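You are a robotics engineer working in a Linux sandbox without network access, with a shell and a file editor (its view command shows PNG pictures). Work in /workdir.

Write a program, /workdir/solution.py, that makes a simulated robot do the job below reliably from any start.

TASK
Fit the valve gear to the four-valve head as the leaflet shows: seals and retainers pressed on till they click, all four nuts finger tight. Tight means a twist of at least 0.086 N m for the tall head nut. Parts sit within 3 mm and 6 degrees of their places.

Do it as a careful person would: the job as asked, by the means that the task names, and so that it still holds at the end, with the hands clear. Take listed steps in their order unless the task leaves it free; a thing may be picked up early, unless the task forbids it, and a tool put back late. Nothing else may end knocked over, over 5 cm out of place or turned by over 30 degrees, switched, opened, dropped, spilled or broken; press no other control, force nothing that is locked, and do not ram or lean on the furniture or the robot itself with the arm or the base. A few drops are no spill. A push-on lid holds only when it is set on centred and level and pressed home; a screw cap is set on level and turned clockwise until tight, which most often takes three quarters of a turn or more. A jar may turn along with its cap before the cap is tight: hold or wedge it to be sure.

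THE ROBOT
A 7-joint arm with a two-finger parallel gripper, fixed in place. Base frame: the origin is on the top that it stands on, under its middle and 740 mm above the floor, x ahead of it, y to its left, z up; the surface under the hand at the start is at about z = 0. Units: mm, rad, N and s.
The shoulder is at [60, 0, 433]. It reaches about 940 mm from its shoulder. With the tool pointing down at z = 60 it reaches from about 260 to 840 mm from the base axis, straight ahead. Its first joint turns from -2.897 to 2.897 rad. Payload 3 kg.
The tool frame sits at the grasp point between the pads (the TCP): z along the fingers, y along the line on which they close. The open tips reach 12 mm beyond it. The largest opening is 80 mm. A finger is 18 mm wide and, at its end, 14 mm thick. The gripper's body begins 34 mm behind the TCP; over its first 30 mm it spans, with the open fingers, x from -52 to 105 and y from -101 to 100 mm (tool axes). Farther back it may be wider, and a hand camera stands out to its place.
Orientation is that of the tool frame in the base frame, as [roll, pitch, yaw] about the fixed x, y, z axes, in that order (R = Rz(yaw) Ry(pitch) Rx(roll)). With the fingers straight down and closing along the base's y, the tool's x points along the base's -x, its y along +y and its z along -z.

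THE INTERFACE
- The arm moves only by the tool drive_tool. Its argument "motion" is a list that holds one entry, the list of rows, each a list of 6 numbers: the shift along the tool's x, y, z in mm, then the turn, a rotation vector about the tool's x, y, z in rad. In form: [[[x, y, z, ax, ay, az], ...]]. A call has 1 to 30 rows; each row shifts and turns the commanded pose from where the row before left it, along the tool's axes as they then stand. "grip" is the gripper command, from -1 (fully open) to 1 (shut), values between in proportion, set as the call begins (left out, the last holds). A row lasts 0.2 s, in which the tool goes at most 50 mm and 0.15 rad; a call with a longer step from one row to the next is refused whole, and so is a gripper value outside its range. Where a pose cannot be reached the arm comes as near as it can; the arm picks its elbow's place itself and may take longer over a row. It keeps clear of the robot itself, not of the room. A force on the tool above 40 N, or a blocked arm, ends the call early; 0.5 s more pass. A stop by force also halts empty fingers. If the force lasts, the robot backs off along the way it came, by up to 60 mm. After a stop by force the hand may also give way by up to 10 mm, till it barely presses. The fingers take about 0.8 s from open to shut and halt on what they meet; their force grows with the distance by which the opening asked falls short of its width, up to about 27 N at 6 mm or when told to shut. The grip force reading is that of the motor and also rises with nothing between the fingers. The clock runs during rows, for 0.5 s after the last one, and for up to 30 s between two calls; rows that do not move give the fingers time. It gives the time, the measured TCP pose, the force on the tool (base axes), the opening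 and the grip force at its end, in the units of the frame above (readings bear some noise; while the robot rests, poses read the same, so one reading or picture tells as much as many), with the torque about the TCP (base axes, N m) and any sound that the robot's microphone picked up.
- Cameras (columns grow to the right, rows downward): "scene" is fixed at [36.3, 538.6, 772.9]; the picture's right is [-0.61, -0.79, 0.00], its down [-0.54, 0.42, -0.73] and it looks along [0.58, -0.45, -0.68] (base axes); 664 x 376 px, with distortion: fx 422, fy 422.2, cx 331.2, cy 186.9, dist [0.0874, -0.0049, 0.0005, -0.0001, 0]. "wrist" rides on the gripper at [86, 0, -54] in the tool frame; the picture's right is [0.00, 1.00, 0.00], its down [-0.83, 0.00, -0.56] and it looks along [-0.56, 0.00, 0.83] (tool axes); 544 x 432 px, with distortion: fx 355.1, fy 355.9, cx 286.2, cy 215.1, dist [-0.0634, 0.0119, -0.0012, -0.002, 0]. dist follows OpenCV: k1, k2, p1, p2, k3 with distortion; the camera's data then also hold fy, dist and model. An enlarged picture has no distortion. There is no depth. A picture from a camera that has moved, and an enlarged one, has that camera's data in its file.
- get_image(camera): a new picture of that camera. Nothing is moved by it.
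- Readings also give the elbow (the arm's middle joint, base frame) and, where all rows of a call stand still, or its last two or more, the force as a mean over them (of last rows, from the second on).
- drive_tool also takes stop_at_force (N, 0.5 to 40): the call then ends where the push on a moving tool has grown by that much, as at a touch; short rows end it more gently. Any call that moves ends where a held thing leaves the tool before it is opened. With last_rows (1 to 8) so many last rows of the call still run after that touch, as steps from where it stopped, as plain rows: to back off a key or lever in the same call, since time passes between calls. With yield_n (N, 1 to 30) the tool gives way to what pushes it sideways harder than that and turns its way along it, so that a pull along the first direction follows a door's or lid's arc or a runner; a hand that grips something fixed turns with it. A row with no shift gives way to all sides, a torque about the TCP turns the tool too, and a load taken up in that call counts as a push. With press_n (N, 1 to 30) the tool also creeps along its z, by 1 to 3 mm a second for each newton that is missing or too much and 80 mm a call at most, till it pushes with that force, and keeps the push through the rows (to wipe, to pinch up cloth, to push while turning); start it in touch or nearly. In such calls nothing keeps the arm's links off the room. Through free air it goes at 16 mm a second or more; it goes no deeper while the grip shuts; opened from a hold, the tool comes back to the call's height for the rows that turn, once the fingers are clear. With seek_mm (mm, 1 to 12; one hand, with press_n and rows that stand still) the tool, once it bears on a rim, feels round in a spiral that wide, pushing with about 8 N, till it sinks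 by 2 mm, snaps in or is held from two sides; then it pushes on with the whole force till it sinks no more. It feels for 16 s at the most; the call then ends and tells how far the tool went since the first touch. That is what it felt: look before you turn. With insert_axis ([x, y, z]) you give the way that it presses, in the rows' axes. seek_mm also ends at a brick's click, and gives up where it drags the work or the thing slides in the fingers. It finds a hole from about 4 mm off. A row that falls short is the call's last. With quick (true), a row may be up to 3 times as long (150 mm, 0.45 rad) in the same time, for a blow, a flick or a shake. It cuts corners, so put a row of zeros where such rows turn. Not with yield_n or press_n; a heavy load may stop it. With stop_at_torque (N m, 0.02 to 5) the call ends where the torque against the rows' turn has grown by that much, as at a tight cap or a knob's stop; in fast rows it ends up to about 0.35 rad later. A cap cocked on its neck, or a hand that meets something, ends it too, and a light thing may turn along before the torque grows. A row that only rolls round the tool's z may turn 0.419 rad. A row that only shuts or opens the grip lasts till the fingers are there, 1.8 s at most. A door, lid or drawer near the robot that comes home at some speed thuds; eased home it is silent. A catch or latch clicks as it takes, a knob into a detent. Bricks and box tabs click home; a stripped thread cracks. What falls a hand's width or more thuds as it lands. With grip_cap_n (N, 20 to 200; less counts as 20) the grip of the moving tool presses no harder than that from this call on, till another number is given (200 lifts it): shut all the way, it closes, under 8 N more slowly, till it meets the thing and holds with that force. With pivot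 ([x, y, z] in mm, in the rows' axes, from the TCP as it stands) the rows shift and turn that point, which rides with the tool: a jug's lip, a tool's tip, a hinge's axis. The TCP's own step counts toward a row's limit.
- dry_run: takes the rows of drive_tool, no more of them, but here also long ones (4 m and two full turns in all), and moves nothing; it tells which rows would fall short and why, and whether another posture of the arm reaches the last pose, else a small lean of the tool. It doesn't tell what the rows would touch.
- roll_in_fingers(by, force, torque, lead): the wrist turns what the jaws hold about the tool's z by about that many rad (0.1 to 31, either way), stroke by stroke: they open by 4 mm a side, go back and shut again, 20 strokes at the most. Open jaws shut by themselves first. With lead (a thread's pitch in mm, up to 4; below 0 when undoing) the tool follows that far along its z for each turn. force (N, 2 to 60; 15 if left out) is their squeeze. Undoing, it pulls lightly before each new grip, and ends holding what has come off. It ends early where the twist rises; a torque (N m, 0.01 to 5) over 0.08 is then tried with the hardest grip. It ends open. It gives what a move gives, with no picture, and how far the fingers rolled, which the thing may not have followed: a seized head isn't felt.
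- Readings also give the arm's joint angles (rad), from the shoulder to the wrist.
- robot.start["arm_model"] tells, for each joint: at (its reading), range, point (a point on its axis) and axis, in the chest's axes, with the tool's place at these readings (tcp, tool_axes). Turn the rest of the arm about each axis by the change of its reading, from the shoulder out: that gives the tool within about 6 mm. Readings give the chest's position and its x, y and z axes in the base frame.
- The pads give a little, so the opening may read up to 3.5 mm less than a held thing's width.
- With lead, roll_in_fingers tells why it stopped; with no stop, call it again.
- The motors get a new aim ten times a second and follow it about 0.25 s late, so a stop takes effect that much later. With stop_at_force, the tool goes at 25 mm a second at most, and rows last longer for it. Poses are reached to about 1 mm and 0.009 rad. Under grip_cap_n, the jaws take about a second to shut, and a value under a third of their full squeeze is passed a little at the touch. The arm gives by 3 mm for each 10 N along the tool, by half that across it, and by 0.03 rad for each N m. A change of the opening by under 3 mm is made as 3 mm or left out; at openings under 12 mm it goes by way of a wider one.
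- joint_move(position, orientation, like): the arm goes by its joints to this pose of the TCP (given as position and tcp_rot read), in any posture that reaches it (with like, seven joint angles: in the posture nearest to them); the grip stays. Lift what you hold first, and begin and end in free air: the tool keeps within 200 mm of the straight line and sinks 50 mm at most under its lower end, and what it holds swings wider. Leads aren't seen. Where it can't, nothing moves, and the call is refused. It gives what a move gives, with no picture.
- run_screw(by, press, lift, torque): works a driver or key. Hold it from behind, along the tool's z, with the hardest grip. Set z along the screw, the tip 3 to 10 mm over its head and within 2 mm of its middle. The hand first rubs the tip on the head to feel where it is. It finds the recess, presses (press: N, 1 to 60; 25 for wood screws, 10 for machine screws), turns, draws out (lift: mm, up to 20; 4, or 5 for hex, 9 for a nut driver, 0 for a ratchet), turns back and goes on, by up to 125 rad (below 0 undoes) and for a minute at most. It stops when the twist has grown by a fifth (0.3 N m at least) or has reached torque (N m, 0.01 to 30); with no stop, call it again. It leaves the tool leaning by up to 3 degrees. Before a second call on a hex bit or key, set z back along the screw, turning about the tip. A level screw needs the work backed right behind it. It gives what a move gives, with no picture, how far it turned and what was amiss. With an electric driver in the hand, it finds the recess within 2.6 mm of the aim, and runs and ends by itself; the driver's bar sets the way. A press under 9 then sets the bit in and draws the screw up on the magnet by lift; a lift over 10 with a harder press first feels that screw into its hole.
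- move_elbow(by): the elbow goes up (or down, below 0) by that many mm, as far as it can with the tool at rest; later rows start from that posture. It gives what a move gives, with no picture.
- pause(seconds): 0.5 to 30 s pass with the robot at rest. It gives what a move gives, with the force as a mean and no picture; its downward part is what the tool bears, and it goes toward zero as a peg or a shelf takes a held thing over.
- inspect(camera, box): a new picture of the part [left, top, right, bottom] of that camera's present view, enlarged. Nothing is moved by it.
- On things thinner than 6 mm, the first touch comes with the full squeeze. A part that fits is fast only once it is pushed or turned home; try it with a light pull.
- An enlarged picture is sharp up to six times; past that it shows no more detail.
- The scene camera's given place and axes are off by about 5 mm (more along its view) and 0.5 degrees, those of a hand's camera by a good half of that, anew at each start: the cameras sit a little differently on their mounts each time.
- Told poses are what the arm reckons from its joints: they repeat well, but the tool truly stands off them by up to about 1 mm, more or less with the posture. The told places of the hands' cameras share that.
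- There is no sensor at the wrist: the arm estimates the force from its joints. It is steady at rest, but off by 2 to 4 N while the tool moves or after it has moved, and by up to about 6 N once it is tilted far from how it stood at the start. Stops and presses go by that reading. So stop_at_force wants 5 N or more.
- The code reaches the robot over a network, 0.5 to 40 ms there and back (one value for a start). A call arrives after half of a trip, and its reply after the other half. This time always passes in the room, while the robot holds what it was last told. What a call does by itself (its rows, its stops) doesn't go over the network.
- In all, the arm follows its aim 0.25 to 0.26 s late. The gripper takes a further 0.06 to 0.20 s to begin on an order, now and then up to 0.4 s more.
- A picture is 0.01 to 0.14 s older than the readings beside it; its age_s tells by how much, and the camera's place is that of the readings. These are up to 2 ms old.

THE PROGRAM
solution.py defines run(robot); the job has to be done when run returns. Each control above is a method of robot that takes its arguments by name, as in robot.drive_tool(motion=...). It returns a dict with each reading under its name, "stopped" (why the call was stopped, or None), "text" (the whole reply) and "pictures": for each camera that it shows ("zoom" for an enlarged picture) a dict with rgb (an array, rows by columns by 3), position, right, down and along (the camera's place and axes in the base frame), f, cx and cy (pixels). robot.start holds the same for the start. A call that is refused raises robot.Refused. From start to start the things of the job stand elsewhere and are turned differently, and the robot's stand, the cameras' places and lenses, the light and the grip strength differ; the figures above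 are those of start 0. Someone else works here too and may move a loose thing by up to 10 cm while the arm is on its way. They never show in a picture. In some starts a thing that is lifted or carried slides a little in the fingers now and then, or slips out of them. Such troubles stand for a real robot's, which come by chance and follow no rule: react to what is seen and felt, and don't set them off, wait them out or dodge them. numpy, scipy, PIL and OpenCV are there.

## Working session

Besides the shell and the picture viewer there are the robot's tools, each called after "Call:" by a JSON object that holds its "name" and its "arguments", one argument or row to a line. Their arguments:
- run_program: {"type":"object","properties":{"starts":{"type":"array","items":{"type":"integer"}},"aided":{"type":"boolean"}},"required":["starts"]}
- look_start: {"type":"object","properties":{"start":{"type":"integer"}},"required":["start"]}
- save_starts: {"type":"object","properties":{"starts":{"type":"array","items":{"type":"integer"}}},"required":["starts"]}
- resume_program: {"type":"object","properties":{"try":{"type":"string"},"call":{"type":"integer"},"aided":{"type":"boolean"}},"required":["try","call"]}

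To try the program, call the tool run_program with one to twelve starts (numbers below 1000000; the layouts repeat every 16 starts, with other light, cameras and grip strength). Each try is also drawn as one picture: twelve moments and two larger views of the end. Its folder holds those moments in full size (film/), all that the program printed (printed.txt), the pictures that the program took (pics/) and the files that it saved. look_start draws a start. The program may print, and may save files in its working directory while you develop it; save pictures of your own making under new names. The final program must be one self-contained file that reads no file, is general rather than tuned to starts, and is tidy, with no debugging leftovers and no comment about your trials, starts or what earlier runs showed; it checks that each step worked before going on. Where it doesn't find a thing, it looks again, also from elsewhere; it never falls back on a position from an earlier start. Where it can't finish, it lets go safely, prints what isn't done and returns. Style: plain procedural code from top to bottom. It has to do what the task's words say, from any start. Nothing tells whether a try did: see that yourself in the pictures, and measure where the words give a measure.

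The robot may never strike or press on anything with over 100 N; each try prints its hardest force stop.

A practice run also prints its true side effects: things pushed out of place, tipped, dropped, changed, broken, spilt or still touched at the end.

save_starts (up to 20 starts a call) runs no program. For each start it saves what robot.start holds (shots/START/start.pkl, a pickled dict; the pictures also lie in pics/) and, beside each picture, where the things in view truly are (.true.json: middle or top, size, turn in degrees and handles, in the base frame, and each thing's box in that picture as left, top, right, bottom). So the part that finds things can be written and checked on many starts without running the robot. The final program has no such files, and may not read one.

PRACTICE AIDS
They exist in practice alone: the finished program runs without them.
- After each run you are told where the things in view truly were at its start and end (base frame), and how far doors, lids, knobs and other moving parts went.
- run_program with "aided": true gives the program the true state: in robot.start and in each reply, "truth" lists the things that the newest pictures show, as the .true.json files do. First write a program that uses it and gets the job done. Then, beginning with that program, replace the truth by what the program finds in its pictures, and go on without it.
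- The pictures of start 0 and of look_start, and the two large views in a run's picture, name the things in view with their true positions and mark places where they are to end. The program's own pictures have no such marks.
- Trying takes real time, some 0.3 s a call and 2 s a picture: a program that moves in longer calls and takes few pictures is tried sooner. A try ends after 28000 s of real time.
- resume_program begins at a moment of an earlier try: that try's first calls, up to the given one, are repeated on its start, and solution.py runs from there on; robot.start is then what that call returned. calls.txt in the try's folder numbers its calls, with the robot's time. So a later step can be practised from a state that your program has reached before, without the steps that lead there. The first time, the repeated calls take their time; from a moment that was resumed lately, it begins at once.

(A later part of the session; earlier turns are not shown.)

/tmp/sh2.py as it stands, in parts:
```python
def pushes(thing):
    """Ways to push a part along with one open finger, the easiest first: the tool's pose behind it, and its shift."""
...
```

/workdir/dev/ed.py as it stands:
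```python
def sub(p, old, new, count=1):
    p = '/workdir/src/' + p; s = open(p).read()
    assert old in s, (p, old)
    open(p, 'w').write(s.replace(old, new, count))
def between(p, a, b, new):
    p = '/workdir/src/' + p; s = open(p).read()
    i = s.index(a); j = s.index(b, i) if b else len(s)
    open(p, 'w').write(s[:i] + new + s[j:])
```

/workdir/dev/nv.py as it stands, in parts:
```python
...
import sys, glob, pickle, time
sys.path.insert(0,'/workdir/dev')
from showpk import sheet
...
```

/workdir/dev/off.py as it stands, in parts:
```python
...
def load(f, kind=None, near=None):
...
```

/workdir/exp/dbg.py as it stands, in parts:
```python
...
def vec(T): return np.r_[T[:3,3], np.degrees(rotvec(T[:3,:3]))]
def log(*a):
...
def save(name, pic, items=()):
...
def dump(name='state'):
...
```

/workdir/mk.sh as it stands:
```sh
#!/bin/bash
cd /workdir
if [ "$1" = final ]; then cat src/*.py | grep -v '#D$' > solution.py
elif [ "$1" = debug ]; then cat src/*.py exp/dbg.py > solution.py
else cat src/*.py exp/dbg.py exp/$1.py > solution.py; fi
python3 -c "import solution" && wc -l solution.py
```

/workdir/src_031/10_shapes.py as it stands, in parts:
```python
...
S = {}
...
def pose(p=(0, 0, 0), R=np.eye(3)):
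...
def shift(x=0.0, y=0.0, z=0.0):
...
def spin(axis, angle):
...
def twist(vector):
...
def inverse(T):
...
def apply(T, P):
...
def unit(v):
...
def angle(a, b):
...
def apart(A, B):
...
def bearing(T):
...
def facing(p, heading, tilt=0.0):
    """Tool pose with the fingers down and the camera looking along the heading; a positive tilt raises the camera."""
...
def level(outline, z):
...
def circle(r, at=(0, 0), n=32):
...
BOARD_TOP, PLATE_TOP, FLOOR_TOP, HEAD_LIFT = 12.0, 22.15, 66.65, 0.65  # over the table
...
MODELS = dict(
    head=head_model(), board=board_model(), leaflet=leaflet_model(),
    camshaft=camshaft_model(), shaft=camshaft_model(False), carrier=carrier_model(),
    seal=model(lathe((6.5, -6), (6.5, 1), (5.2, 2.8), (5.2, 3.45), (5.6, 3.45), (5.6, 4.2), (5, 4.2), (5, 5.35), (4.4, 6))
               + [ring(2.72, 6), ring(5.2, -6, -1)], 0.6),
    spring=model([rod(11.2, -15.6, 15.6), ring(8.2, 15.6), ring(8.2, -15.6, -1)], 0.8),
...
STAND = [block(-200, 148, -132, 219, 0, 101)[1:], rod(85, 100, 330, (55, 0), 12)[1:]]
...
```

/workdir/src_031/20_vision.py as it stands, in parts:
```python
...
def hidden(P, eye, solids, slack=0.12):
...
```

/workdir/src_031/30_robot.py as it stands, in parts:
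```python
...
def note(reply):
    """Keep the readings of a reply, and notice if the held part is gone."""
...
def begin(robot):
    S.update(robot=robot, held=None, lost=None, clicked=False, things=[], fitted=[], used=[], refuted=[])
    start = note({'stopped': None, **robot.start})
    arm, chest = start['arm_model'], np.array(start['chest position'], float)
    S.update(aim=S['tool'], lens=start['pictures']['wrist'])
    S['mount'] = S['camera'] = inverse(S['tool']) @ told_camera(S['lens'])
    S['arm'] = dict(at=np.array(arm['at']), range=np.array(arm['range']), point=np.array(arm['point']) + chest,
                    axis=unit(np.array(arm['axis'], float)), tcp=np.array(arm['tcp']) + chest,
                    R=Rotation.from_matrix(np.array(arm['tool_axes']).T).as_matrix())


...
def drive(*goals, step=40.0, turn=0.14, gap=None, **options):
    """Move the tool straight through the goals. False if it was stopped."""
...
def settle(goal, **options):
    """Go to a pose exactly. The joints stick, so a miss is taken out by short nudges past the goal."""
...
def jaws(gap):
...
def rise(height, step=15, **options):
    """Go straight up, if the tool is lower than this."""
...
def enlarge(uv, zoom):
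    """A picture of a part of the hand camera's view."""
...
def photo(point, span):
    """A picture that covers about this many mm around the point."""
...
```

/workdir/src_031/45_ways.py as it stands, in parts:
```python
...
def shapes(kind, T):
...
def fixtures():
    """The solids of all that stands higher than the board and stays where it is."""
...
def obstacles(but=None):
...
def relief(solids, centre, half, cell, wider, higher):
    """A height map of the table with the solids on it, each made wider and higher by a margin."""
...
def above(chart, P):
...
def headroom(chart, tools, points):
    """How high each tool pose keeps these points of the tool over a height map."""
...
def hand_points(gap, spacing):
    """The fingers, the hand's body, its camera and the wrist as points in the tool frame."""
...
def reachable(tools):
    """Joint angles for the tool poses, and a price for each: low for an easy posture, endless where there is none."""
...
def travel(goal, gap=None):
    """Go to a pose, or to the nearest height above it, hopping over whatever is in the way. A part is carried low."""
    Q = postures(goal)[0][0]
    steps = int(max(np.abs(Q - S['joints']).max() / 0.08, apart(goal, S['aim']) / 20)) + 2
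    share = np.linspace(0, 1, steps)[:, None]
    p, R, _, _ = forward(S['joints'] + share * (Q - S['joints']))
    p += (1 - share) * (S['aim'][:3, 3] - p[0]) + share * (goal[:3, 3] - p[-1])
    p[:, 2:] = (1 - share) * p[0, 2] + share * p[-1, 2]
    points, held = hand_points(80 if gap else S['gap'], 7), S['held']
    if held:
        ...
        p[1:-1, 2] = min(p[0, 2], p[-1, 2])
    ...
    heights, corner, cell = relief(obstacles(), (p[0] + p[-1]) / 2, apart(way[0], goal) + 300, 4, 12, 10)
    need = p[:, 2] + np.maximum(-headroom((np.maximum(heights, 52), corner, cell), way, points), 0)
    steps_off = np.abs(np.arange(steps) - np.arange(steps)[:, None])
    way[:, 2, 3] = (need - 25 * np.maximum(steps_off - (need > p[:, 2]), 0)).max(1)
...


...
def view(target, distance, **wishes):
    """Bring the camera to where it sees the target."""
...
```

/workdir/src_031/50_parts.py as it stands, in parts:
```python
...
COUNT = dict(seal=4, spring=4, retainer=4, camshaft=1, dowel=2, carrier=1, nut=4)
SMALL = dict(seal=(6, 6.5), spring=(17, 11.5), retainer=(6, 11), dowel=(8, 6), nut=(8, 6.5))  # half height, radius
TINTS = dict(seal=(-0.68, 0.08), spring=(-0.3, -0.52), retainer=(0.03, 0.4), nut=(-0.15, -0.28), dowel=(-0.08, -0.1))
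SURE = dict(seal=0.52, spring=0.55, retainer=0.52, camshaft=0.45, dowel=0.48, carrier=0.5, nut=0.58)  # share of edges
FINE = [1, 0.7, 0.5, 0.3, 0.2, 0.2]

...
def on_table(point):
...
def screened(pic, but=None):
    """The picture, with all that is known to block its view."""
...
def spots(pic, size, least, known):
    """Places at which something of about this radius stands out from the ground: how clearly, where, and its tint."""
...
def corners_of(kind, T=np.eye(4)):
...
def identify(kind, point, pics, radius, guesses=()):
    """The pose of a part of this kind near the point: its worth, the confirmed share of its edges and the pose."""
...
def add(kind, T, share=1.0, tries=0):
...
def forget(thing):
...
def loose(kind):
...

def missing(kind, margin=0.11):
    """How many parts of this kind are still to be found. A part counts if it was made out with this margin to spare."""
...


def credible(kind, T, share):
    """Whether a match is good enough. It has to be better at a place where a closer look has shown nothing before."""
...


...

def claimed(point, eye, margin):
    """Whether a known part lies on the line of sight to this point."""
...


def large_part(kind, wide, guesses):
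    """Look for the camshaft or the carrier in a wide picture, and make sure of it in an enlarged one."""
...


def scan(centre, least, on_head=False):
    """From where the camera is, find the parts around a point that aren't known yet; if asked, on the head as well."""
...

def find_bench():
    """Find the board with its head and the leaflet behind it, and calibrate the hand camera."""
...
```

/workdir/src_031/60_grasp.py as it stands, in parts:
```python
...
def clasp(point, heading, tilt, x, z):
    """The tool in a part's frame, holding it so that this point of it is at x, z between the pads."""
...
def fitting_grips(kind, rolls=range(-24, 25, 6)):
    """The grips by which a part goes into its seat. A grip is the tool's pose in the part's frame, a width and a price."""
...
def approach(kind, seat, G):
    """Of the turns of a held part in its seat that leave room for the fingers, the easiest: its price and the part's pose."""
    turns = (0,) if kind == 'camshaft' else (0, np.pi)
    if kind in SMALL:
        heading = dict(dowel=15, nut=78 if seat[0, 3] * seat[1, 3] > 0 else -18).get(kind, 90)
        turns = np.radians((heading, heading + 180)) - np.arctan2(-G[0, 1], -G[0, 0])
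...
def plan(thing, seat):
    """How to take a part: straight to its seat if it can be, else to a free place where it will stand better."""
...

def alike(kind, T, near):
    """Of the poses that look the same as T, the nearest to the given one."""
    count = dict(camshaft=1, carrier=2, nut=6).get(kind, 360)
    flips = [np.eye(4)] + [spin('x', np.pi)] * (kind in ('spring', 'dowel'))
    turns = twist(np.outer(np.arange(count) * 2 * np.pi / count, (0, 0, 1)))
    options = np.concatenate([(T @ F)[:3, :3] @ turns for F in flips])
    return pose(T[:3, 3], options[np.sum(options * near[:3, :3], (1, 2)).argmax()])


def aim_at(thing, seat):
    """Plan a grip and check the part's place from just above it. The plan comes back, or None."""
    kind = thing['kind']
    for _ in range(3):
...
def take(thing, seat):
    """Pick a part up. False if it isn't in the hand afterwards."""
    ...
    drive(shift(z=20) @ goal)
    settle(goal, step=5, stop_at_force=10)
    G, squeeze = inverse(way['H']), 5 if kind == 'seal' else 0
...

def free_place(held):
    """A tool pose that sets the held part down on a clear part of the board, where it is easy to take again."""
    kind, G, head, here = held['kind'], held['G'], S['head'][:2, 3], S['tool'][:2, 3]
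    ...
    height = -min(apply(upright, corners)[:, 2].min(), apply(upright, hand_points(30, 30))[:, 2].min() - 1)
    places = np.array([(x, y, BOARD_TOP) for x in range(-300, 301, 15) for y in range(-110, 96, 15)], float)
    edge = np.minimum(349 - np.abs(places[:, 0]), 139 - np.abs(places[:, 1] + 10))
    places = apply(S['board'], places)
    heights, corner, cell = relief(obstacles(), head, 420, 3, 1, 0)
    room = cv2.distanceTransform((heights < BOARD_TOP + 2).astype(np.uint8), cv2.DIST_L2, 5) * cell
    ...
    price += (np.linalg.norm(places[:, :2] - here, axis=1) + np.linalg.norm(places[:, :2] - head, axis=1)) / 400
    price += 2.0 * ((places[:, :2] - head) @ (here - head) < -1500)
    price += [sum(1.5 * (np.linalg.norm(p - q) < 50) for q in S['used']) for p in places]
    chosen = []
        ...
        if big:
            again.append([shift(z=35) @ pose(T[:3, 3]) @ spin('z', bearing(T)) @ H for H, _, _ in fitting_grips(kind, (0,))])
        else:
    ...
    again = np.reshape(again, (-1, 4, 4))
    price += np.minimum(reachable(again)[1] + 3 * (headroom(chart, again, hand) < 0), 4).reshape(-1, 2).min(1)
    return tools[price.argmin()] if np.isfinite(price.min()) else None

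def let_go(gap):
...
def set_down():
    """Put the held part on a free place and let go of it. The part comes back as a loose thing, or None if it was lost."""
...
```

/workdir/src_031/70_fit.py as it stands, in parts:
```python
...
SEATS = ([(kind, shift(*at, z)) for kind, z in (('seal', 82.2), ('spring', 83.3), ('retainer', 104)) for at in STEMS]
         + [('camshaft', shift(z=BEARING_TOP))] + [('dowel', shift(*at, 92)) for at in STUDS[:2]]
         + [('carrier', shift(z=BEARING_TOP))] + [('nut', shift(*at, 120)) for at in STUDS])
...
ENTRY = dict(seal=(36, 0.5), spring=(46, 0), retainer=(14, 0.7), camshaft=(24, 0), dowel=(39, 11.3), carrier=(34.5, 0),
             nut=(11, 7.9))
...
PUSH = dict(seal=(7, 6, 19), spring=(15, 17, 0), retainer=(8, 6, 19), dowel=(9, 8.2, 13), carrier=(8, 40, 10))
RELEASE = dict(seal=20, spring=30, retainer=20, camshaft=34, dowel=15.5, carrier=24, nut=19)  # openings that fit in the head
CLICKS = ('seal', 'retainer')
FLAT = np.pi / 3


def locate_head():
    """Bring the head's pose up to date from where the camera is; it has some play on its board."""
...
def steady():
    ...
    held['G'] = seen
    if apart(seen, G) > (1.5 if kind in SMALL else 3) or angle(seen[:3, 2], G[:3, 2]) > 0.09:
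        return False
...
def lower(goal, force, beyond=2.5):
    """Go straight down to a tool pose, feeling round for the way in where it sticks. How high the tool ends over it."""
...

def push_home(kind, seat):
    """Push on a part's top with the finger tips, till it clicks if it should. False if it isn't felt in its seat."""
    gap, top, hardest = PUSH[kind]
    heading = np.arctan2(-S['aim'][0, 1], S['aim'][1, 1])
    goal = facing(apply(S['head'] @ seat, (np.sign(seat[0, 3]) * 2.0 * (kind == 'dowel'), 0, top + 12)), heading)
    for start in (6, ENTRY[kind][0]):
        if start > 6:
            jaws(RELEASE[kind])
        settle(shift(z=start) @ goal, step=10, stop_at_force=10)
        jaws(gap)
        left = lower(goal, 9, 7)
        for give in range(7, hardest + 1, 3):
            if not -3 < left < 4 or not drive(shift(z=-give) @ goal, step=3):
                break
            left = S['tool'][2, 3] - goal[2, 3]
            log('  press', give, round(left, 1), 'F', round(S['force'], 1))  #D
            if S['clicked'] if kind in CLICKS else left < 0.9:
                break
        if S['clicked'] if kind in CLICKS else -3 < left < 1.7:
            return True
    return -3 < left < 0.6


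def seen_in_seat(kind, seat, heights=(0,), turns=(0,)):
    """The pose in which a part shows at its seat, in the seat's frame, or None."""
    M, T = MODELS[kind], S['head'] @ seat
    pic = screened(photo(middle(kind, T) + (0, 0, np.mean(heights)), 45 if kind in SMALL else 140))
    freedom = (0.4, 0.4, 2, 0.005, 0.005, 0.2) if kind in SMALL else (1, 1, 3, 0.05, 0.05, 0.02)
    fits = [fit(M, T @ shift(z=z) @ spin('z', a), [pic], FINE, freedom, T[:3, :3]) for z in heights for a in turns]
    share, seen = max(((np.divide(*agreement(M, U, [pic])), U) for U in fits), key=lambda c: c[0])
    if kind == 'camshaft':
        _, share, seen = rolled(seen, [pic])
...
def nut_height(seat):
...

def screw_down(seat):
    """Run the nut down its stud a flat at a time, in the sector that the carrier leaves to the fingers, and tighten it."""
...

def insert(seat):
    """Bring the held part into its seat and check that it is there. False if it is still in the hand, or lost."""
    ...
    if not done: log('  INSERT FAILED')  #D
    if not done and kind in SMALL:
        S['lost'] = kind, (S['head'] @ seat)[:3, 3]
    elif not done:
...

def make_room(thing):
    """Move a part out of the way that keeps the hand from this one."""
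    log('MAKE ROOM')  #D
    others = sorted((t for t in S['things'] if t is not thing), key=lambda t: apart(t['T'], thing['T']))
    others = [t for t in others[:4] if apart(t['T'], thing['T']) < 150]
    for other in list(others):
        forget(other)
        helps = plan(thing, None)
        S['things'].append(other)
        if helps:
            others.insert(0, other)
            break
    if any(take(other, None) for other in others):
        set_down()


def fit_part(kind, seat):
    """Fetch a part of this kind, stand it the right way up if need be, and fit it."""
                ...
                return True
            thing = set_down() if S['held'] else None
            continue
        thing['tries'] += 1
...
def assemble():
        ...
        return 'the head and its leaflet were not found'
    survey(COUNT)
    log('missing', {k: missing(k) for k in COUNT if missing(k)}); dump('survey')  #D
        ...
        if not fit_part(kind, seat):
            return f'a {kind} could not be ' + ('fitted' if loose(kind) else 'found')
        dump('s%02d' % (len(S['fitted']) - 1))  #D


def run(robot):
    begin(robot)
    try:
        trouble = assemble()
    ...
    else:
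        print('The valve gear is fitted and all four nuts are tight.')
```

```bash
cd /workdir/dev && cat > /tmp/e1.py <<'E'
import sys; sys.path.insert(0, '/workdir/dev')
from ed import *
# ---- finding
between('50_parts.py', 'def missing(kind', 'def credible', '''def surety(thing):
    return thing['share'] - SURE[thing['kind']]


def missing(kind, margin=BEYOND_DOUBT):
    """How many parts of this kind are still to be found. A part counts if it was made out with this margin to spare."""
    return COUNT[kind] - sum(k == kind for k, _ in S['fitted']) - sum(surety(thing) > margin for thing in loose(kind))


''')
sub('50_parts.py', "FINE = [1,", "BEYOND_DOUBT = 0.11  # by how much a share has to pass SURE for no second look to be needed\nFINE = [1,")
between('50_parts.py', 'def claimed(', 'def large_part', '''def in_line(point, eye, margin=4):
    """The known part that lies on the line of sight to this point, or None."""
    for thing in sorted(S['things'], key=surety, reverse=True):
        solids = [(planes, C + margin * unit(C - C.mean(0))) for planes, C in shapes(thing['kind'], thing['T'])]
        if hidden((point + unit(point - eye) * 30)[None], eye, solids, -margin)[0]:
            return thing


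''')
between('50_parts.py', 'def scan(', 'def find_bench', '''def scan(centre, sought, least, on_head=False):
    """From where the camera is, find missing parts of the sought kinds around a point; if asked, on the head as well."""
    wide = photo(centre, 9999)
    save('wide', wide)  #D
    for kind in ('carrier', 'camshaft'):
        if kind in sought and missing(kind) > 0:
            large_part(kind, wide, 3)
    size, found, seen = np.array(S['lens']['rgb'].shape[1::-1]), [], []
    for corner in ((0, 0), (1, 0), (0, 1), (1, 1)) * any(kind in SMALL for kind in sought):
        found += spots(enlarge(size * corner, 1.9), 7, least, fixtures()[2 * on_head:])
    for clear, point, tint in sorted(found, key=lambda c: -c[0]):
        off = {kind: np.linalg.norm(tint - TINTS[kind]) for kind in SMALL}
        kinds = [kind for kind in SMALL if off[kind] < min(0.35, min(off.values()) + 0.16) or sought == [kind] and clear > 0.7]
        rival = in_line(point, wide['T'][:3, 3])
        if any(np.linalg.norm(point - p) < 11 for p in seen) or rival and surety(rival) > BEYOND_DOUBT:
            continue
        if any(kind in sought and missing(kind) > 0 for kind in kinds):
            seen.append(point)
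            pic = screened(photo(point, 60), rival)
            (worth, share, T), kind = max(((identify(kind, point, [pic], 14), kind) for kind in kinds), key=lambda c: c[0][0])
            save('%s_%d' % (kind, share * 100), pic, [(MODELS[kind], T)]); log('  spot', round(clear, 2), tint, kind, round(worth), round(share, 2), T[:3, 3], round(np.degrees(angle(T[:3, 2], (0, 0, 1)))), rival and rival['kind'])  #D
            if credible(kind, T, share) and worth > 0:
                rival = rival if rival and apart(rival['T'], T) < (14 if rival['kind'] in SMALL else 40) else None
                if not rival or share - SURE[kind] > surety(rival):
                    forget(rival)
                    add(kind, T, share)
        elif kinds and all(np.linalg.norm(point - p) > 11 for p in S['used']):
            S['used'].append(point)


def survey(kinds, thorough=0):
    """Look over the bench till all parts of these kinds are known; each more thorough round looks from other places."""
    places = [[(0, 10), (250, 10), (-250, 10)], [(x, y) for y in (-90, 130) for x in (110, -110, 360, -360)],
              [(x, y) for y in (0, 170, -150) for x in (0, 200, -200, 400, -400)]][thorough]
    for x, y in places:
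        centre = apply(S['board'], (x, y, BOARD_TOP))
        if any(missing(kind) > 0 for kind in kinds):
            if view(centre, 440 - 70 * thorough, headings=bearing(S['board']) + np.arange(8) * np.pi / 4):
                scan(centre, kinds, 0.22 - 0.05 * thorough, thorough > 0)


def seek(kind, near=None):
    """Find the parts of a kind that aren't where they were thought to be: first close by, then all over the bench."""
    log('SEEK', kind, near, missing(kind), missing(kind, 0))  #D
    if near is not None:
        centre, unlike = np.r_[near[:2], BOARD_TOP], (0, 0, -1)
        for by in (0, 0.6):
            if missing(kind) > 0 and view(centre, 360, unlike=unlike, by=by):
                unlike = (S['tool'] @ S['camera'])[:3, 2]
                scan(centre, [kind], 0.2, True)
    for thorough in range(3):
        if missing(kind, 0) > 0:
            survey([kind], thorough)


''')
sub('70_fit.py', 'survey(COUNT)', 'survey(list(COUNT))')
E
python3 /tmp/e1.py && cd .. && ./mk.sh debug && cd dev && cat > /tmp/t.py <<'E'
import sys; sys.path.insert(0, '/workdir/dev')
from off import *
f = sorted(glob.glob('/workdir/runs/031_start11/d0619*nut_5*.pkl'))[0]
pic, poses = load(f); screened(pic)
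for kind in ('nut', 'spring', 'dowel'):
    w, s, T = identify(kind, poses[0][:3,3], [pic], 14); print(kind, w, s, T[:3,3], T[:3,2])
E
python3 /tmp/t.py
```

```text
1724 solution.py
nut 16.070996885459692 0.5659408067845931 [ 588.53 -368.63   20.  ] [ 0. -0. -1.]
spring 42.1299567381382 0.9857205479783087 [ 588.45 -368.43   29.  ] [ 0. -0.  1.]
dowel 7.097878071988966 0.367136184155369 [ 588.01 -370.67   18.  ] [-0.99  0.16  0.  ]
```

```bash
cd /workdir/dev && cat > /tmp/e2.py <<'E'
import sys; sys.path.insert(0, '/workdir/dev')
from ed import *
# ---- camshaft: roll noise, placing for the next grip
between('60_grasp.py', 'def alike(', 'def aim_at', '''def alike(kind, T, near):
    """Of the poses that look the same as T, the nearest to the given one."""
    count = dict(carrier=2, nut=6).get(kind, 360)
    turns = np.outer(np.arange(count) * 2 * np.pi / count, (0, 0, 1))
    if kind == 'camshaft':
        turns = np.outer(np.linspace(-0.1, 0.1, 21), (0, 1, 0))
    flips = [np.eye(4)] + [spin('x', np.pi)] * (kind in ('spring', 'dowel'))
    options = np.concatenate([(T @ F)[:3, :3] @ twist(turns) for F in flips])
    return pose(T[:3, 3], options[np.sum(options * near[:3, :3], (1, 2)).argmax()])


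''')
sub('60_grasp.py', "settle(goal, step=5, stop_at_force=10)", "settle(goal, step=3, stop_at_force=10)")
sub('60_grasp.py', "again.append([shift(z=35) @ pose(T[:3, 3]) @ spin('z', bearing(T)) @ H for H, _, _ in fitting_grips(kind, (0,))])",
    "again.append([T @ H for H, _, _ in fitting_grips(kind, (-12, 12))])")
sub('60_grasp.py', "    price += np.minimum(reachable(again)[1] + 3 * (headroom(chart, again, hand) < 0), 4).reshape(-1, 2).min(1)\n",
    "    awkward = (headroom(chart, again, hand) < 0) | (again[:, 2, 2] > -0.62)\n"
    "    price += np.minimum(reachable(again)[1] + 3 * awkward, 4).reshape(len(tools), -1).min(1)\n")
sub('60_grasp.py', "    price += 2.0 * ((places[:, :2] - head) @ (here - head) < -1500)\n",
    "    price += 2.0 * ((places[:, :2] - head) @ (here - head) < -1500) + np.maximum(-spot[:, 1], 0) / 60\n")
between('60_grasp.py', "    places = np.array([(x, y, BOARD_TOP)", "    heights, corner, cell = relief(obstacles(), head, 420", '''    spot = np.array([(x, y, BOARD_TOP) for x in range(-300, 301, 15) for y in range(-110, 96, 15)], float)
    places, edge = apply(S['board'], spot), np.minimum(349 - np.abs(spot[:, 0]), 139 - np.abs(spot[:, 1] + 10))
''')
sub('60_grasp.py', '"""A tool pose that sets the held part down on a clear part of the board, where it is easy to take again."""',
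    '"""A tool pose that sets the held part on a clear part of the board, off the table\'s edge and easy to take again."""')
between('70_fit.py', "    if apart(seen, G) > (1.5 if kind in SMALL else 3)", "    if kind in SMALL:\n        held['G'] = pose", '''    axis = 1 if kind == 'camshaft' else 2
    if apart(seen, G) > (1.5 if kind in SMALL else 3) or angle(seen[:3, axis], G[:3, axis]) > 0.09 or seen[2, 2] > -0.86:
        return False
''')
# ---- carrying height
sub('45_ways.py', "    need = p[:, 2] + np.maximum(-headroom((np.maximum(heights, 52), corner, cell), way, points), 0)\n",
    "    unseen = 36 if any(kind == 'carrier' for kind, _ in S['fitted']) else 52  # the top of a part that has been moved\n"
    "    need = p[:, 2] + np.maximum(-headroom((np.maximum(heights, unseen), corner, cell), way, points), 0)\n")
# ---- dowel heading
sub('60_grasp.py', "dict(dowel=15,", "dict(dowel=-25,")
sub('70_fit.py', "    goal = facing(apply(S['head'] @ seat, (np.sign(seat[0, 3]) * 2.0 * (kind == 'dowel'), 0, top + 12)), heading)\n",
    "    goal = facing(apply(S['head'] @ seat, (0, 0, top + 12)), heading)\n")
sub('70_fit.py', "if not -3 < left < 4 or", "if not -3 < left < 5.5 or")
# ---- pushing a part out
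sub('60_grasp.py', "def free_place(held):", '''def pushes(thing):
    """Ways to push a part into the open with one finger, each with its price, the tool's pose behind it and its shift."""
    T, corners, hand, others = thing['T'], corners_of(thing['kind'], thing['T']), hand_points(80, 2.5), obstacles(thing)
    low, top, upper = corners[:, 2].min(), corners[:, 2].max(), hand[hand[:, 2] < -10]
    tight, roomy = (relief(others, T[:3, 3], 380, 1, margin, 1) for margin in (0.5, 3))
    at_tips = relief([s for s in others if s is not STAND[0]] + shapes(thing['kind'], T), T[:3, 3], 380, 1, 0.5, 1)
    room = (cv2.distanceTransform((tight[0] < top + 30).astype(np.uint8), cv2.DIST_L2, 5), *tight[1:])
    for d in level(circle(1, n=24), 0):
        track = np.array([pose(k * d) for k in range(15, 131, 5)])
        clear = (headroom(tight, track, corners + (0, 0, 2.5)) > 0) & [on_table(T[:3, 3] + 1.5 * U[:3, 3]) for U in track]
        track, behind = track[:np.argmin([*clear, False])], T[:3, 3] + d * ((corners - T[:3, 3]) @ d).min()
        tips = np.array([pose((*(behind - b * d)[:2], z)) for b in range(4, 26, 3) for z in np.linspace(low + 5, top - 1, 3)])
        turns = [facing((0, 0, 0), np.arctan2(d[1], d[0]) + k * np.pi / 2, tilt) @ spin('x', lean) @ shift(0, side * 47, -12)
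                 for k in range(4) for tilt in TILTS for lean in (-0.3, -0.15, 0, 0.15, 0.3) for side in (-1, 1)]
        tools = (tips[:, None] @ turns).reshape(-1, 4, 4)[:len(track) * 9999]
        for chart, points in ((at_tips, hand[::60]), (tight, upper[::60]), (at_tips, hand), (tight, upper), (tight, hand - (0, 0, 25))):
            tools = tools[headroom(chart, tools, points) > 0]
        tools = tools[np.argsort(tools[:, 2, 3] + 20 * tools[:, 2, 2])[:150]]
        if len(tools):
            count = np.cumprod([headroom(tight, U @ tools, hand) > 0 for U in track], 0).sum(0)
            moves = track[count - 1]
            price = reachable(tools)[1] + reachable(moves @ tools)[1] + 2 * (headroom(roomy, tools, upper) < 0)
            price += (tools[:, 2, 3] - low) / 10 + np.maximum(above(room, (moves @ T)[:, :3, 3] * (1, 1, 0)), -110) / 10
            yield from (way for way, n in zip(zip(price, tools, moves), count) if n and np.isfinite(way[0]))


def shove(thing):
    """Push a part that no grip reaches to a roomier place. False if there is no way to."""
    _, tool, move = min(pushes(thing), key=lambda way: way[0], default=(0, None, None))
    log('  shove', tool is not None and (move[:3, 3], vec(tool)))  #D
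    if tool is None or not travel(shift(z=15) @ tool @ shift(z=-25), 80):
        return False
    if drive(tool @ shift(z=-25), step=15) and drive(tool, step=3, stop_at_force=8):
        drive(move @ tool, step=5, stop_at_force=12)
        thing.update(T=pose((S['tool'] - tool)[:3, 3] * (1, 1, 0)) @ thing['T'], failed=[])
        drive(pose(-4 * unit(move[:3, 3])) @ S['aim'])
    drive(S['aim'] @ shift(z=-25), step=10)
    rise(S['aim'][2, 3] + 20)
    return True


def free_place(held):''')
between('70_fit.py', 'def make_room', 'def fit_part', '''def make_room(thing):
    """Free a part that no grip reaches: move the neighbour that is in the way, or else push the part itself."""
    log('MAKE ROOM')  #D
    others = sorted((t for t in S['things'] if t is not thing), key=lambda t: apart(t['T'], thing['T']))
    others, culprits = [t for t in others[:4] if apart(t['T'], thing['T']) < 150], []
    for other in others:
        forget(other)
        if not culprits and plan(thing, None):
            culprits.append(other)
        S['things'].append(other)
    if any(take(other, None) for other in culprits) or not shove(thing) and any(take(other, None) for other in others):
        set_down()


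''')
E
python3 /tmp/e2.py && cd .. && ./mk.sh debug && cd dev && cat > t_push.py <<'E'
from off import *
import time
pic, poses = load(sys.argv[1])
for t in S['things']: t['failed'] = []
t = min(S['things'], key=lambda t: apart(t['T'], poses[0])); t['T'] = poses[0]
for k in range(4):
    t0 = time.time(); r = sorted(pushes(t), key=lambda c: c[0]); print(time.time() - t0, len(r))
    for p, tool, U in r[:3]: print(round(p, 2), U[:3, 3], tool[:3, 3], 'z', tool[:3, 2], 'x', tool[:3, 0], 'y', tool[:3, 1], apply(tool, [(0, 47, 12), (0, -47, 12)]).round().tolist())
    t['T'] = pose(r[0][2][:3,3] - 2 * unit(r[0][2][:3,3])) @ t['T']; w = plan(t, None); print(t['T'][:3,3], w and w['price'])
    if w: break
E
python3 t_push.py /workdir/runs/031_start3/d0922_119_ex_dowel_86.pkl
```

```text
1767 solution.py
2.7985401153564453 156
-5.41 [130.   0.   0.] [160.56 158.69  29.47] z [-0.64  0.15 -0.76] x [-0.77  0.    0.64] y [0.1  0.99 0.11] [[157.0, 207.0, 26.0], [148.0, 114.0, 15.0]]
-5.22 [130.   0.   0.] [162.25 158.69  30.47] z [-0.57  0.15 -0.81] x [-0.82  0.    0.57] y [0.09 0.99 0.12] [[159.0, 207.0, 27.0], [151.0, 114.0, 15.0]]
-3.4 [130.   0.   0.] [157.56 158.69  29.47] z [-0.64  0.15 -0.76] x [-0.77  0.    0.64] y [0.1  0.99 0.11] [[154.0, 207.0, 26.0], [145.0, 114.0, 15.0]]
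[298.4  114.01   8.  ] 4.787406963545289
```

```bash
cd /workdir/dev && cat > /tmp/e3.py <<'E'
import sys; sys.path.insert(0, '/workdir/dev')
from ed import *
between('70_fit.py', 'def push_home(', 'def seen_in_seat', '''def push_home(kind, seat):
    """Push on a part's top with the finger tips, till it clicks if it should. False if it isn't felt in its seat."""
    (gap, top, hardest), entry = PUSH[kind], ENTRY[kind][0]
    heading, point = np.arctan2(-S['aim'][0, 1], S['aim'][1, 1]), apply(seat, (0, 0, top + 12))
    for again in range(3):
        if again:
            jaws(RELEASE[kind])
            rise(point[2] + entry + 10)
            locate_head()
        goal = facing(apply(S['head'], point), heading)
        settle(shift(z=entry if again else 6) @ goal, step=10, stop_at_force=10)
        jaws(gap)
        left = lower(goal, 9, 7)
        for give in range(7, hardest + 1, 3):
            if not -3 < left < 5.5 or not drive(shift(z=-give) @ goal, step=3):
                break
            left = S['tool'][2, 3] - goal[2, 3]
            log('  press', give, round(left, 1), 'F', round(S['force'], 1))  #D
            if S['clicked'] if kind in CLICKS else left < 0.9:
                break
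        if S['clicked'] if kind in CLICKS else -3 < left < 1.7:
            return True
        if again and left < -3:
            return False
    if kind in SMALL:
        S['jammed'] = left > 2.5
        S['doubts'] += [f'no click was heard from a {kind}'] * (kind in CLICKS and not S['jammed'])
    return kind in SMALL and not S['jammed']


''')
between('70_fit.py', 'def screw_down(', 'def insert(', '''def tighten(start):
    """Roll a nut on in short strokes from this tool pose till the twist has risen twice running. False if it doesn't."""
    tight = 0
    for _ in range(50):
        reply = note(S['robot'].roll_in_fingers(by=1.04, force=15, torque=TIGHT, lead=1.5))
        log('    roll', round(S['tool'][2, 3], 1), S['gap'], reply['fingers rolled'], reply['strokes'], reply['stopped'])  #D
        S['aim'] = S['tool']
        if S['gap'] < 10:
            return False
        drive(start, turn=0.36)
        tight = tight + 1 if reply['stopped'] and 'twist' in reply['stopped'] else 0
        if tight == 2:
            return True
    return False


def screw_down(seat):
    """Run the nut down its stud a flat at a time, in the sector that the carrier leaves to the fingers, and tighten it."""
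    start, lowest = S['aim'], apply(S['head'], (0, 0, NUT_GRIP))[2]
    drive(start @ spin('z', FLAT), turn=0.2)
    let_go(RELEASE['nut'])
    drive(start, turn=0.36)
    strokes, before = 8, 99
    for _ in range(8):
        for _ in range(strokes):
            start = shift(z=-min(0.25, start[2, 3] - lowest)) @ start
            drive(S['aim'], start @ spin('z', FLAT), turn=0.36, gap=0)
            gripped = S['gap'] > 10
            if not gripped or S['force'] > 12: log('    stroke', S['gap'], round(S['force'], 1))  #D
            drive(S['aim'], start, turn=0.36, gap=RELEASE['nut'])
            if not gripped:
                return False
        height = nut_height(seat)
        if height is None or height < 1.5 or height > before - 0.2:
            break
        strokes, before = int(np.clip((height - 0.8) / 0.3, 1, 12)), height
    done = tighten(start) and (nut_height(seat) or 0) < 2.5
    S['jammed'] = not done and S['gap'] > 10
    return done


def retighten(seat):
    """Try a nut once more, now that the others pull on the carrier too. False if it isn't felt to be tight."""
    H = clasp((0, 0, NUT_GRIP - seat[2, 3]), 0, 0, 0, 0)
    grip = approach('nut', seat, inverse(H))[1] @ H
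    if not (travel(shift(z=30) @ S['head'] @ grip, RELEASE['nut']) and locate_head()):
        return False
    start = S['head'] @ grip
    done = settle(shift(z=10) @ start) and drive(start, step=3, stop_at_force=8) and tighten(start)
    jaws(RELEASE['nut'])
    rise(start[2, 3] + 30, 10)
    return done


''')
sub('70_fit.py', "FLAT = np.pi / 3\n", "FLAT = np.pi / 3\nNUT_GRIP = 134.5  # the tool's height in the head's frame while it turns a nut\nTIGHT = 0.15  # N m\n")
sub('70_fit.py', "    if not done and kind in SMALL:\n", "    if not done and kind in SMALL:\n", 1)
sub('70_fit.py', "            thing = set_down() if S['held'] else None\n", "            if S['jammed']:\n                return False\n            thing = set_down() if S['held'] else None\n")
sub('70_fit.py', "            return f'a {kind} could not be ' + ('fitted' if loose(kind) else 'found')\n",
    "            return f'a {kind} ' + ('is jammed' if S['jammed'] else 'could not be fitted' if loose(kind) else 'was not found')\n")
sub('70_fit.py', "        dump('s%02d' % (len(S['fitted']) - 1))  #D\n", """        dump('s%02d' % (len(S['fitted']) - 1))  #D
    for kind, seat in SEATS[-COUNT['nut']:]:
        log('===== retighten', seat[:3, 3])  #D
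        if not (retighten(seat) or retighten(seat)):
            S['doubts'].append('a nut could not be tried a second time')
""")
sub('70_fit.py', "        print('The valve gear is fitted and all four nuts are tight.')\n", "        print('The valve gear is fitted and all four nuts are tight.')\n    for doubt in S['doubts']:\n        print(f'Not certain: {doubt}.')\n")
sub('30_robot.py', "clicked=False, things=[], fitted=[], used=[], refuted=[])", "clicked=False, jammed=False, things=[], fitted=[], used=[], refuted=[], doubts=[])")
between('60_grasp.py', "        tools = (tips[:, None] @ turns)", "        for chart, points in ((at_tips", "        tools = (tips[:, None] @ turns).reshape(-1, 4, 4)\n")
sub('60_grasp.py', "        if len(tools):\n            count = np.cumprod", "        if len(tools) and len(track):\n            count = np.cumprod")
E
python3 /tmp/e3.py && cd .. && ./mk.sh debug && grep -n "def insert" -A42 src/70_fit.py | tail -24; grep -h "seen\|roll" runs/031_start0/log.txt | tail -14 | cut -c1-150; sed -n '/def restore/,$p' exp/dbg.py
```

```text
1803 solution.py
195-            drive(shift(z=release) @ goal, step=3, stop_at_force=8)
196-        done = screw_down(seat)
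197-        jaws(RELEASE[kind])
198-    else:
199-        if S['held']:
200-            drive(shift(z=S['tool'][2, 3] - goal[2, 3]) @ goal)
201-        let_go(RELEASE[kind])
202-        done = kind in PUSH and (S['clicked'] and kind in CLICKS or push_home(kind, seat))
203-    rise(goal[2, 3] + entry + 20, 10)
204-    if kind == 'camshaft':
205-        seen = seen_in_seat(kind, seat, (0, 4))
206-        done = seen is not None and np.linalg.norm(seen[:3, 3]) < 2 and askew(seen, np.eye(4)) < 0.08
207-    S['lost'] = None
208-    if not done: log('  INSERT FAILED')  #D
209-    if not done and kind in SMALL:
210-        S['lost'] = kind, (S['head'] @ seat)[:3, 3]
211-    elif not done:
212-        add(kind, S['head'] @ seat, tries=held['tries'] + 1)
213-    return done
214-
215-
216-def make_room(thing):
217-    """Free a part that no grip reaches: move the neighbour that is in the way, or else push the part itself."""
218-    log('MAKE ROOM')  #D
1677.6   seen 0.86 [ 0.04  0.68  0.07 -0.01 -0.04 37.57]
1810.9   seen 0.85 [ -0.08   0.02   6.03   0.04  -0.   -18.68]
1850.5   seen 0.83 [ 0.03  0.13  3.39  0.02 -0.02 40.85]
1877.2   seen 0.85 [  0.09   0.18   1.97   0.02  -0.02 -18.76]
1888.3   seen 0.86 [  0.1    0.17   1.27   0.03  -0.01 -19.1 ]
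1896.0     roll 135.0 21.8 1.047 1 None
1903.5     roll 135.3 21.8 1.047 1 None
1910.9     roll 135.0 21.8 1.047 1 None
1918.4     roll 134.7 21.8 1.047 1 None
1919.5     ! p [561.1 -33.9 135.3] F [-1.9 -1.2  0. ] gap 21.4 STOP the twist at the wrist rose to the torque asked for {'fingers rolled': 0.035, 'str
1930.8     roll 135.3 21.4 0.035 2 the twist at the wrist rose to the torque asked for
1931.6     ! p [561.1 -33.9 135.2] F [-1.9  0.8  0.3] gap 21.4 STOP the twist at the wrist rose to the torque asked for {'fingers rolled': 0.035, 'str
1942.6     roll 135.2 21.4 0.035 2 the twist at the wrist rose to the torque asked for
1943.3   seen 0.86 [ 0.09  0.35  0.26  0.04 -0.03 37.18]
def restore(robot, path):
    S.update(pickle.load(open(path, 'rb'))); S['robot'] = robot; S['lens']['rgb'] = np.zeros(S['lens']['shape'], np.uint8)
    if robot: note({'stopped': None, **robot.start})
```

```bash
cd /workdir/dev && cat > /tmp/e4.py <<'E'
import sys; sys.path.insert(0, '/workdir/dev')
from ed import *
sub('70_fit.py', "    S['lost'] = None\n    if not done: log", """    elif S['jammed'] and kind in PUSH:
        seen = seen_in_seat(kind, seat, (0, 3, 6))
        done = seen is not None and seen[2, 3] < 2.5
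        S['jammed'] = not done
    S['lost'] = None
    if not done: log""")
E
python3 /tmp/e4.py && cd .. && cat > exp/shove.py <<'E'


def run(robot):
    begin(robot)
    find_bench(); survey(list(COUNT)); dump('survey')
    for _ in range(8):
        if S['lost']:
            lost, S['lost'] = S['lost'], None
            seek(*lost)
        thing = min(loose('dowel'), key=lambda t: t['T'][0, 3])
        if take(thing, None):
            set_down(); break
        thing['tries'] += 1
        if thing['blocked']: make_room(thing)
    rise(200)
E
./mk.sh shove
```

```text
1822 solution.py
```

Call:
{"name": "run_program", "arguments": {
  "starts": [3,19]
}}

```text
start 3: the program ran to its end; ended at 186 s after 105 calls; force stops 0; side effects: none; picture: runs/032_start3/film.png
truly, at the start (base frame, mm): valve spring middle [598.0, 362.0, 29.0], turned -84.0 degrees; valve spring middle [557.0, 384.0, 29.0], turned 94.0 degrees; valve spring middle [687.0, 113.0, 17.0], turned 77.0 degrees; valve spring middle [477.0, 137.0, 29.0], turned 4.0 degrees; camshaft middle [290.0, 230.0, 35.0], turned 180.0 degrees; hollow dowel middle [354.0, 370.0, 20.0], turned 155.0 degrees; hollow dowel middle [170.0, 114.0, 8.0], turned 171.0 degrees; rocker carrier middle [175.0, 210.0, 32.0], turned 180.0 degrees; stem seal middle [604.0, 117.0, 6.0], turned 43.0 degrees; spring retainer middle [767.0, 327.0, 18.0], turned 139.0 degrees; stem seal middle [418.0, 385.0, 18.0], turned 105.0 degrees; spring retainer middle [421.0, 142.0, 18.0], turned 76.0 degrees; stem seal middle [736.0, 408.0, 18.0], turned 126.0 degrees; spring retainer middle [761.0, 168.0, 18.0], turned -10.0 degrees; stem seal middle [565.0, 323.0, 18.0], turned 166.0 degrees;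 spring retainer middle [564.0, 152.0, 18.0], turned 12.0 degrees
truly, at the end (base frame, mm): valve spring middle [598.0, 362.0, 29.0], turned -84.0 degrees; valve spring middle [557.0, 384.0, 29.0], turned 94.0 degrees; valve spring middle [687.0, 113.0, 17.0], turned 77.0 degrees; valve spring middle [477.0, 137.0, 29.0], turned 4.0 degrees; camshaft middle [290.0, 230.0, 35.0], turned 180.0 degrees; hollow dowel middle [354.0, 370.0, 20.0], turned 155.0 degrees; hollow dowel middle [604.0, 221.0, 20.0], turned -148.0 degrees; rocker carrier middle [200.0, 299.0, 32.0], turned -165.0 degrees; stem seal middle [604.0, 117.0, 6.0], turned 43.0 degrees; spring retainer middle [767.0, 327.0, 18.0], turned 139.0 degrees; stem seal middle [418.0, 385.0, 18.0], turned 105.0 degrees; spring retainer middle [421.0, 142.0, 18.0], turned 76.0 degrees; stem seal middle [736.0, 408.0, 18.0], turned 126.0 degrees; spring retainer middle [761.0, 168.0, 18.0], turned -10.0 degrees; stem seal middle [565.0, 323.0, 18.0], turned 166.0 degrees; spring retainer middle [564.0, 152.0, 18.0], turned 12.0 degrees

start 19: the program ran to its end; ended at 174 s after 94 calls; force stops 2, the hardest at 40 N; side effects: none; picture: runs/032_start19/film.png
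truly, at the start (base frame, mm): valve spring middle [598.0, 362.0, 29.0], turned -84.0 degrees; valve spring middle [557.0, 384.0, 29.0], turned 94.0 degrees; valve spring middle [687.0, 113.0, 17.0], turned 77.0 degrees; valve spring middle [477.0, 137.0, 29.0], turned 4.0 degrees; camshaft middle [290.0, 230.0, 35.0], turned 180.0 degrees; hollow dowel middle [354.0, 370.0, 20.0], turned 155.0 degrees; hollow dowel middle [170.0, 114.0, 8.0], turned 171.0 degrees; rocker carrier middle [175.0, 210.0, 32.0], turned 180.0 degrees; stem seal middle [604.0, 117.0, 6.0], turned 43.0 degrees; spring retainer middle [767.0, 327.0, 18.0], turned 139.0 degrees; stem seal middle [418.0, 385.0, 18.0], turned 105.0 degrees; spring retainer middle [421.0, 142.0, 18.0], turned 76.0 degrees; stem seal middle [736.0, 408.0, 18.0], turned 126.0 degrees; spring retainer middle [761.0, 168.0, 18.0], turned -10.0 degrees; stem seal middle [565.0, 323.0, 18.0], turned 166.0 degrees; spring retainer middle [564.0, 152.0, 18.0], turned 12.0 degrees
truly, at the end (base frame, mm): valve spring middle [598.0, 362.0, 29.0], turned -84.0 degrees; valve spring middle [557.0, 384.0, 29.0], turned 94.0 degrees; valve spring middle [687.0, 113.0, 17.0], turned 77.0 degrees; valve spring middle [477.0, 137.0, 29.0], turned 4.0 degrees; camshaft middle [290.0, 230.0, 35.0], turned 180.0 degrees; hollow dowel middle [354.0, 370.0, 20.0], turned 155.0 degrees; hollow dowel middle [605.0, 220.0, 20.0], turned -148.0 degrees; rocker carrier middle [191.0, 322.0, 32.0], turned -150.0 degrees; stem seal middle [604.0, 117.0, 6.0], turned 43.0 degrees; spring retainer middle [767.0, 327.0, 18.0], turned 139.0 degrees; stem seal middle [418.0, 385.0, 18.0], turned 105.0 degrees; spring retainer middle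 [421.0, 142.0, 18.0], turned 76.0 degrees; stem seal middle [736.0, 408.0, 18.0], turned 126.0 degrees; spring retainer middle [761.0, 168.0, 18.0], turned -10.0 degrees; stem seal middle [565.0, 323.0, 18.0], turned 166.0 degrees; spring retainer middle [564.0, 152.0, 18.0], turned 12.0 degrees
```

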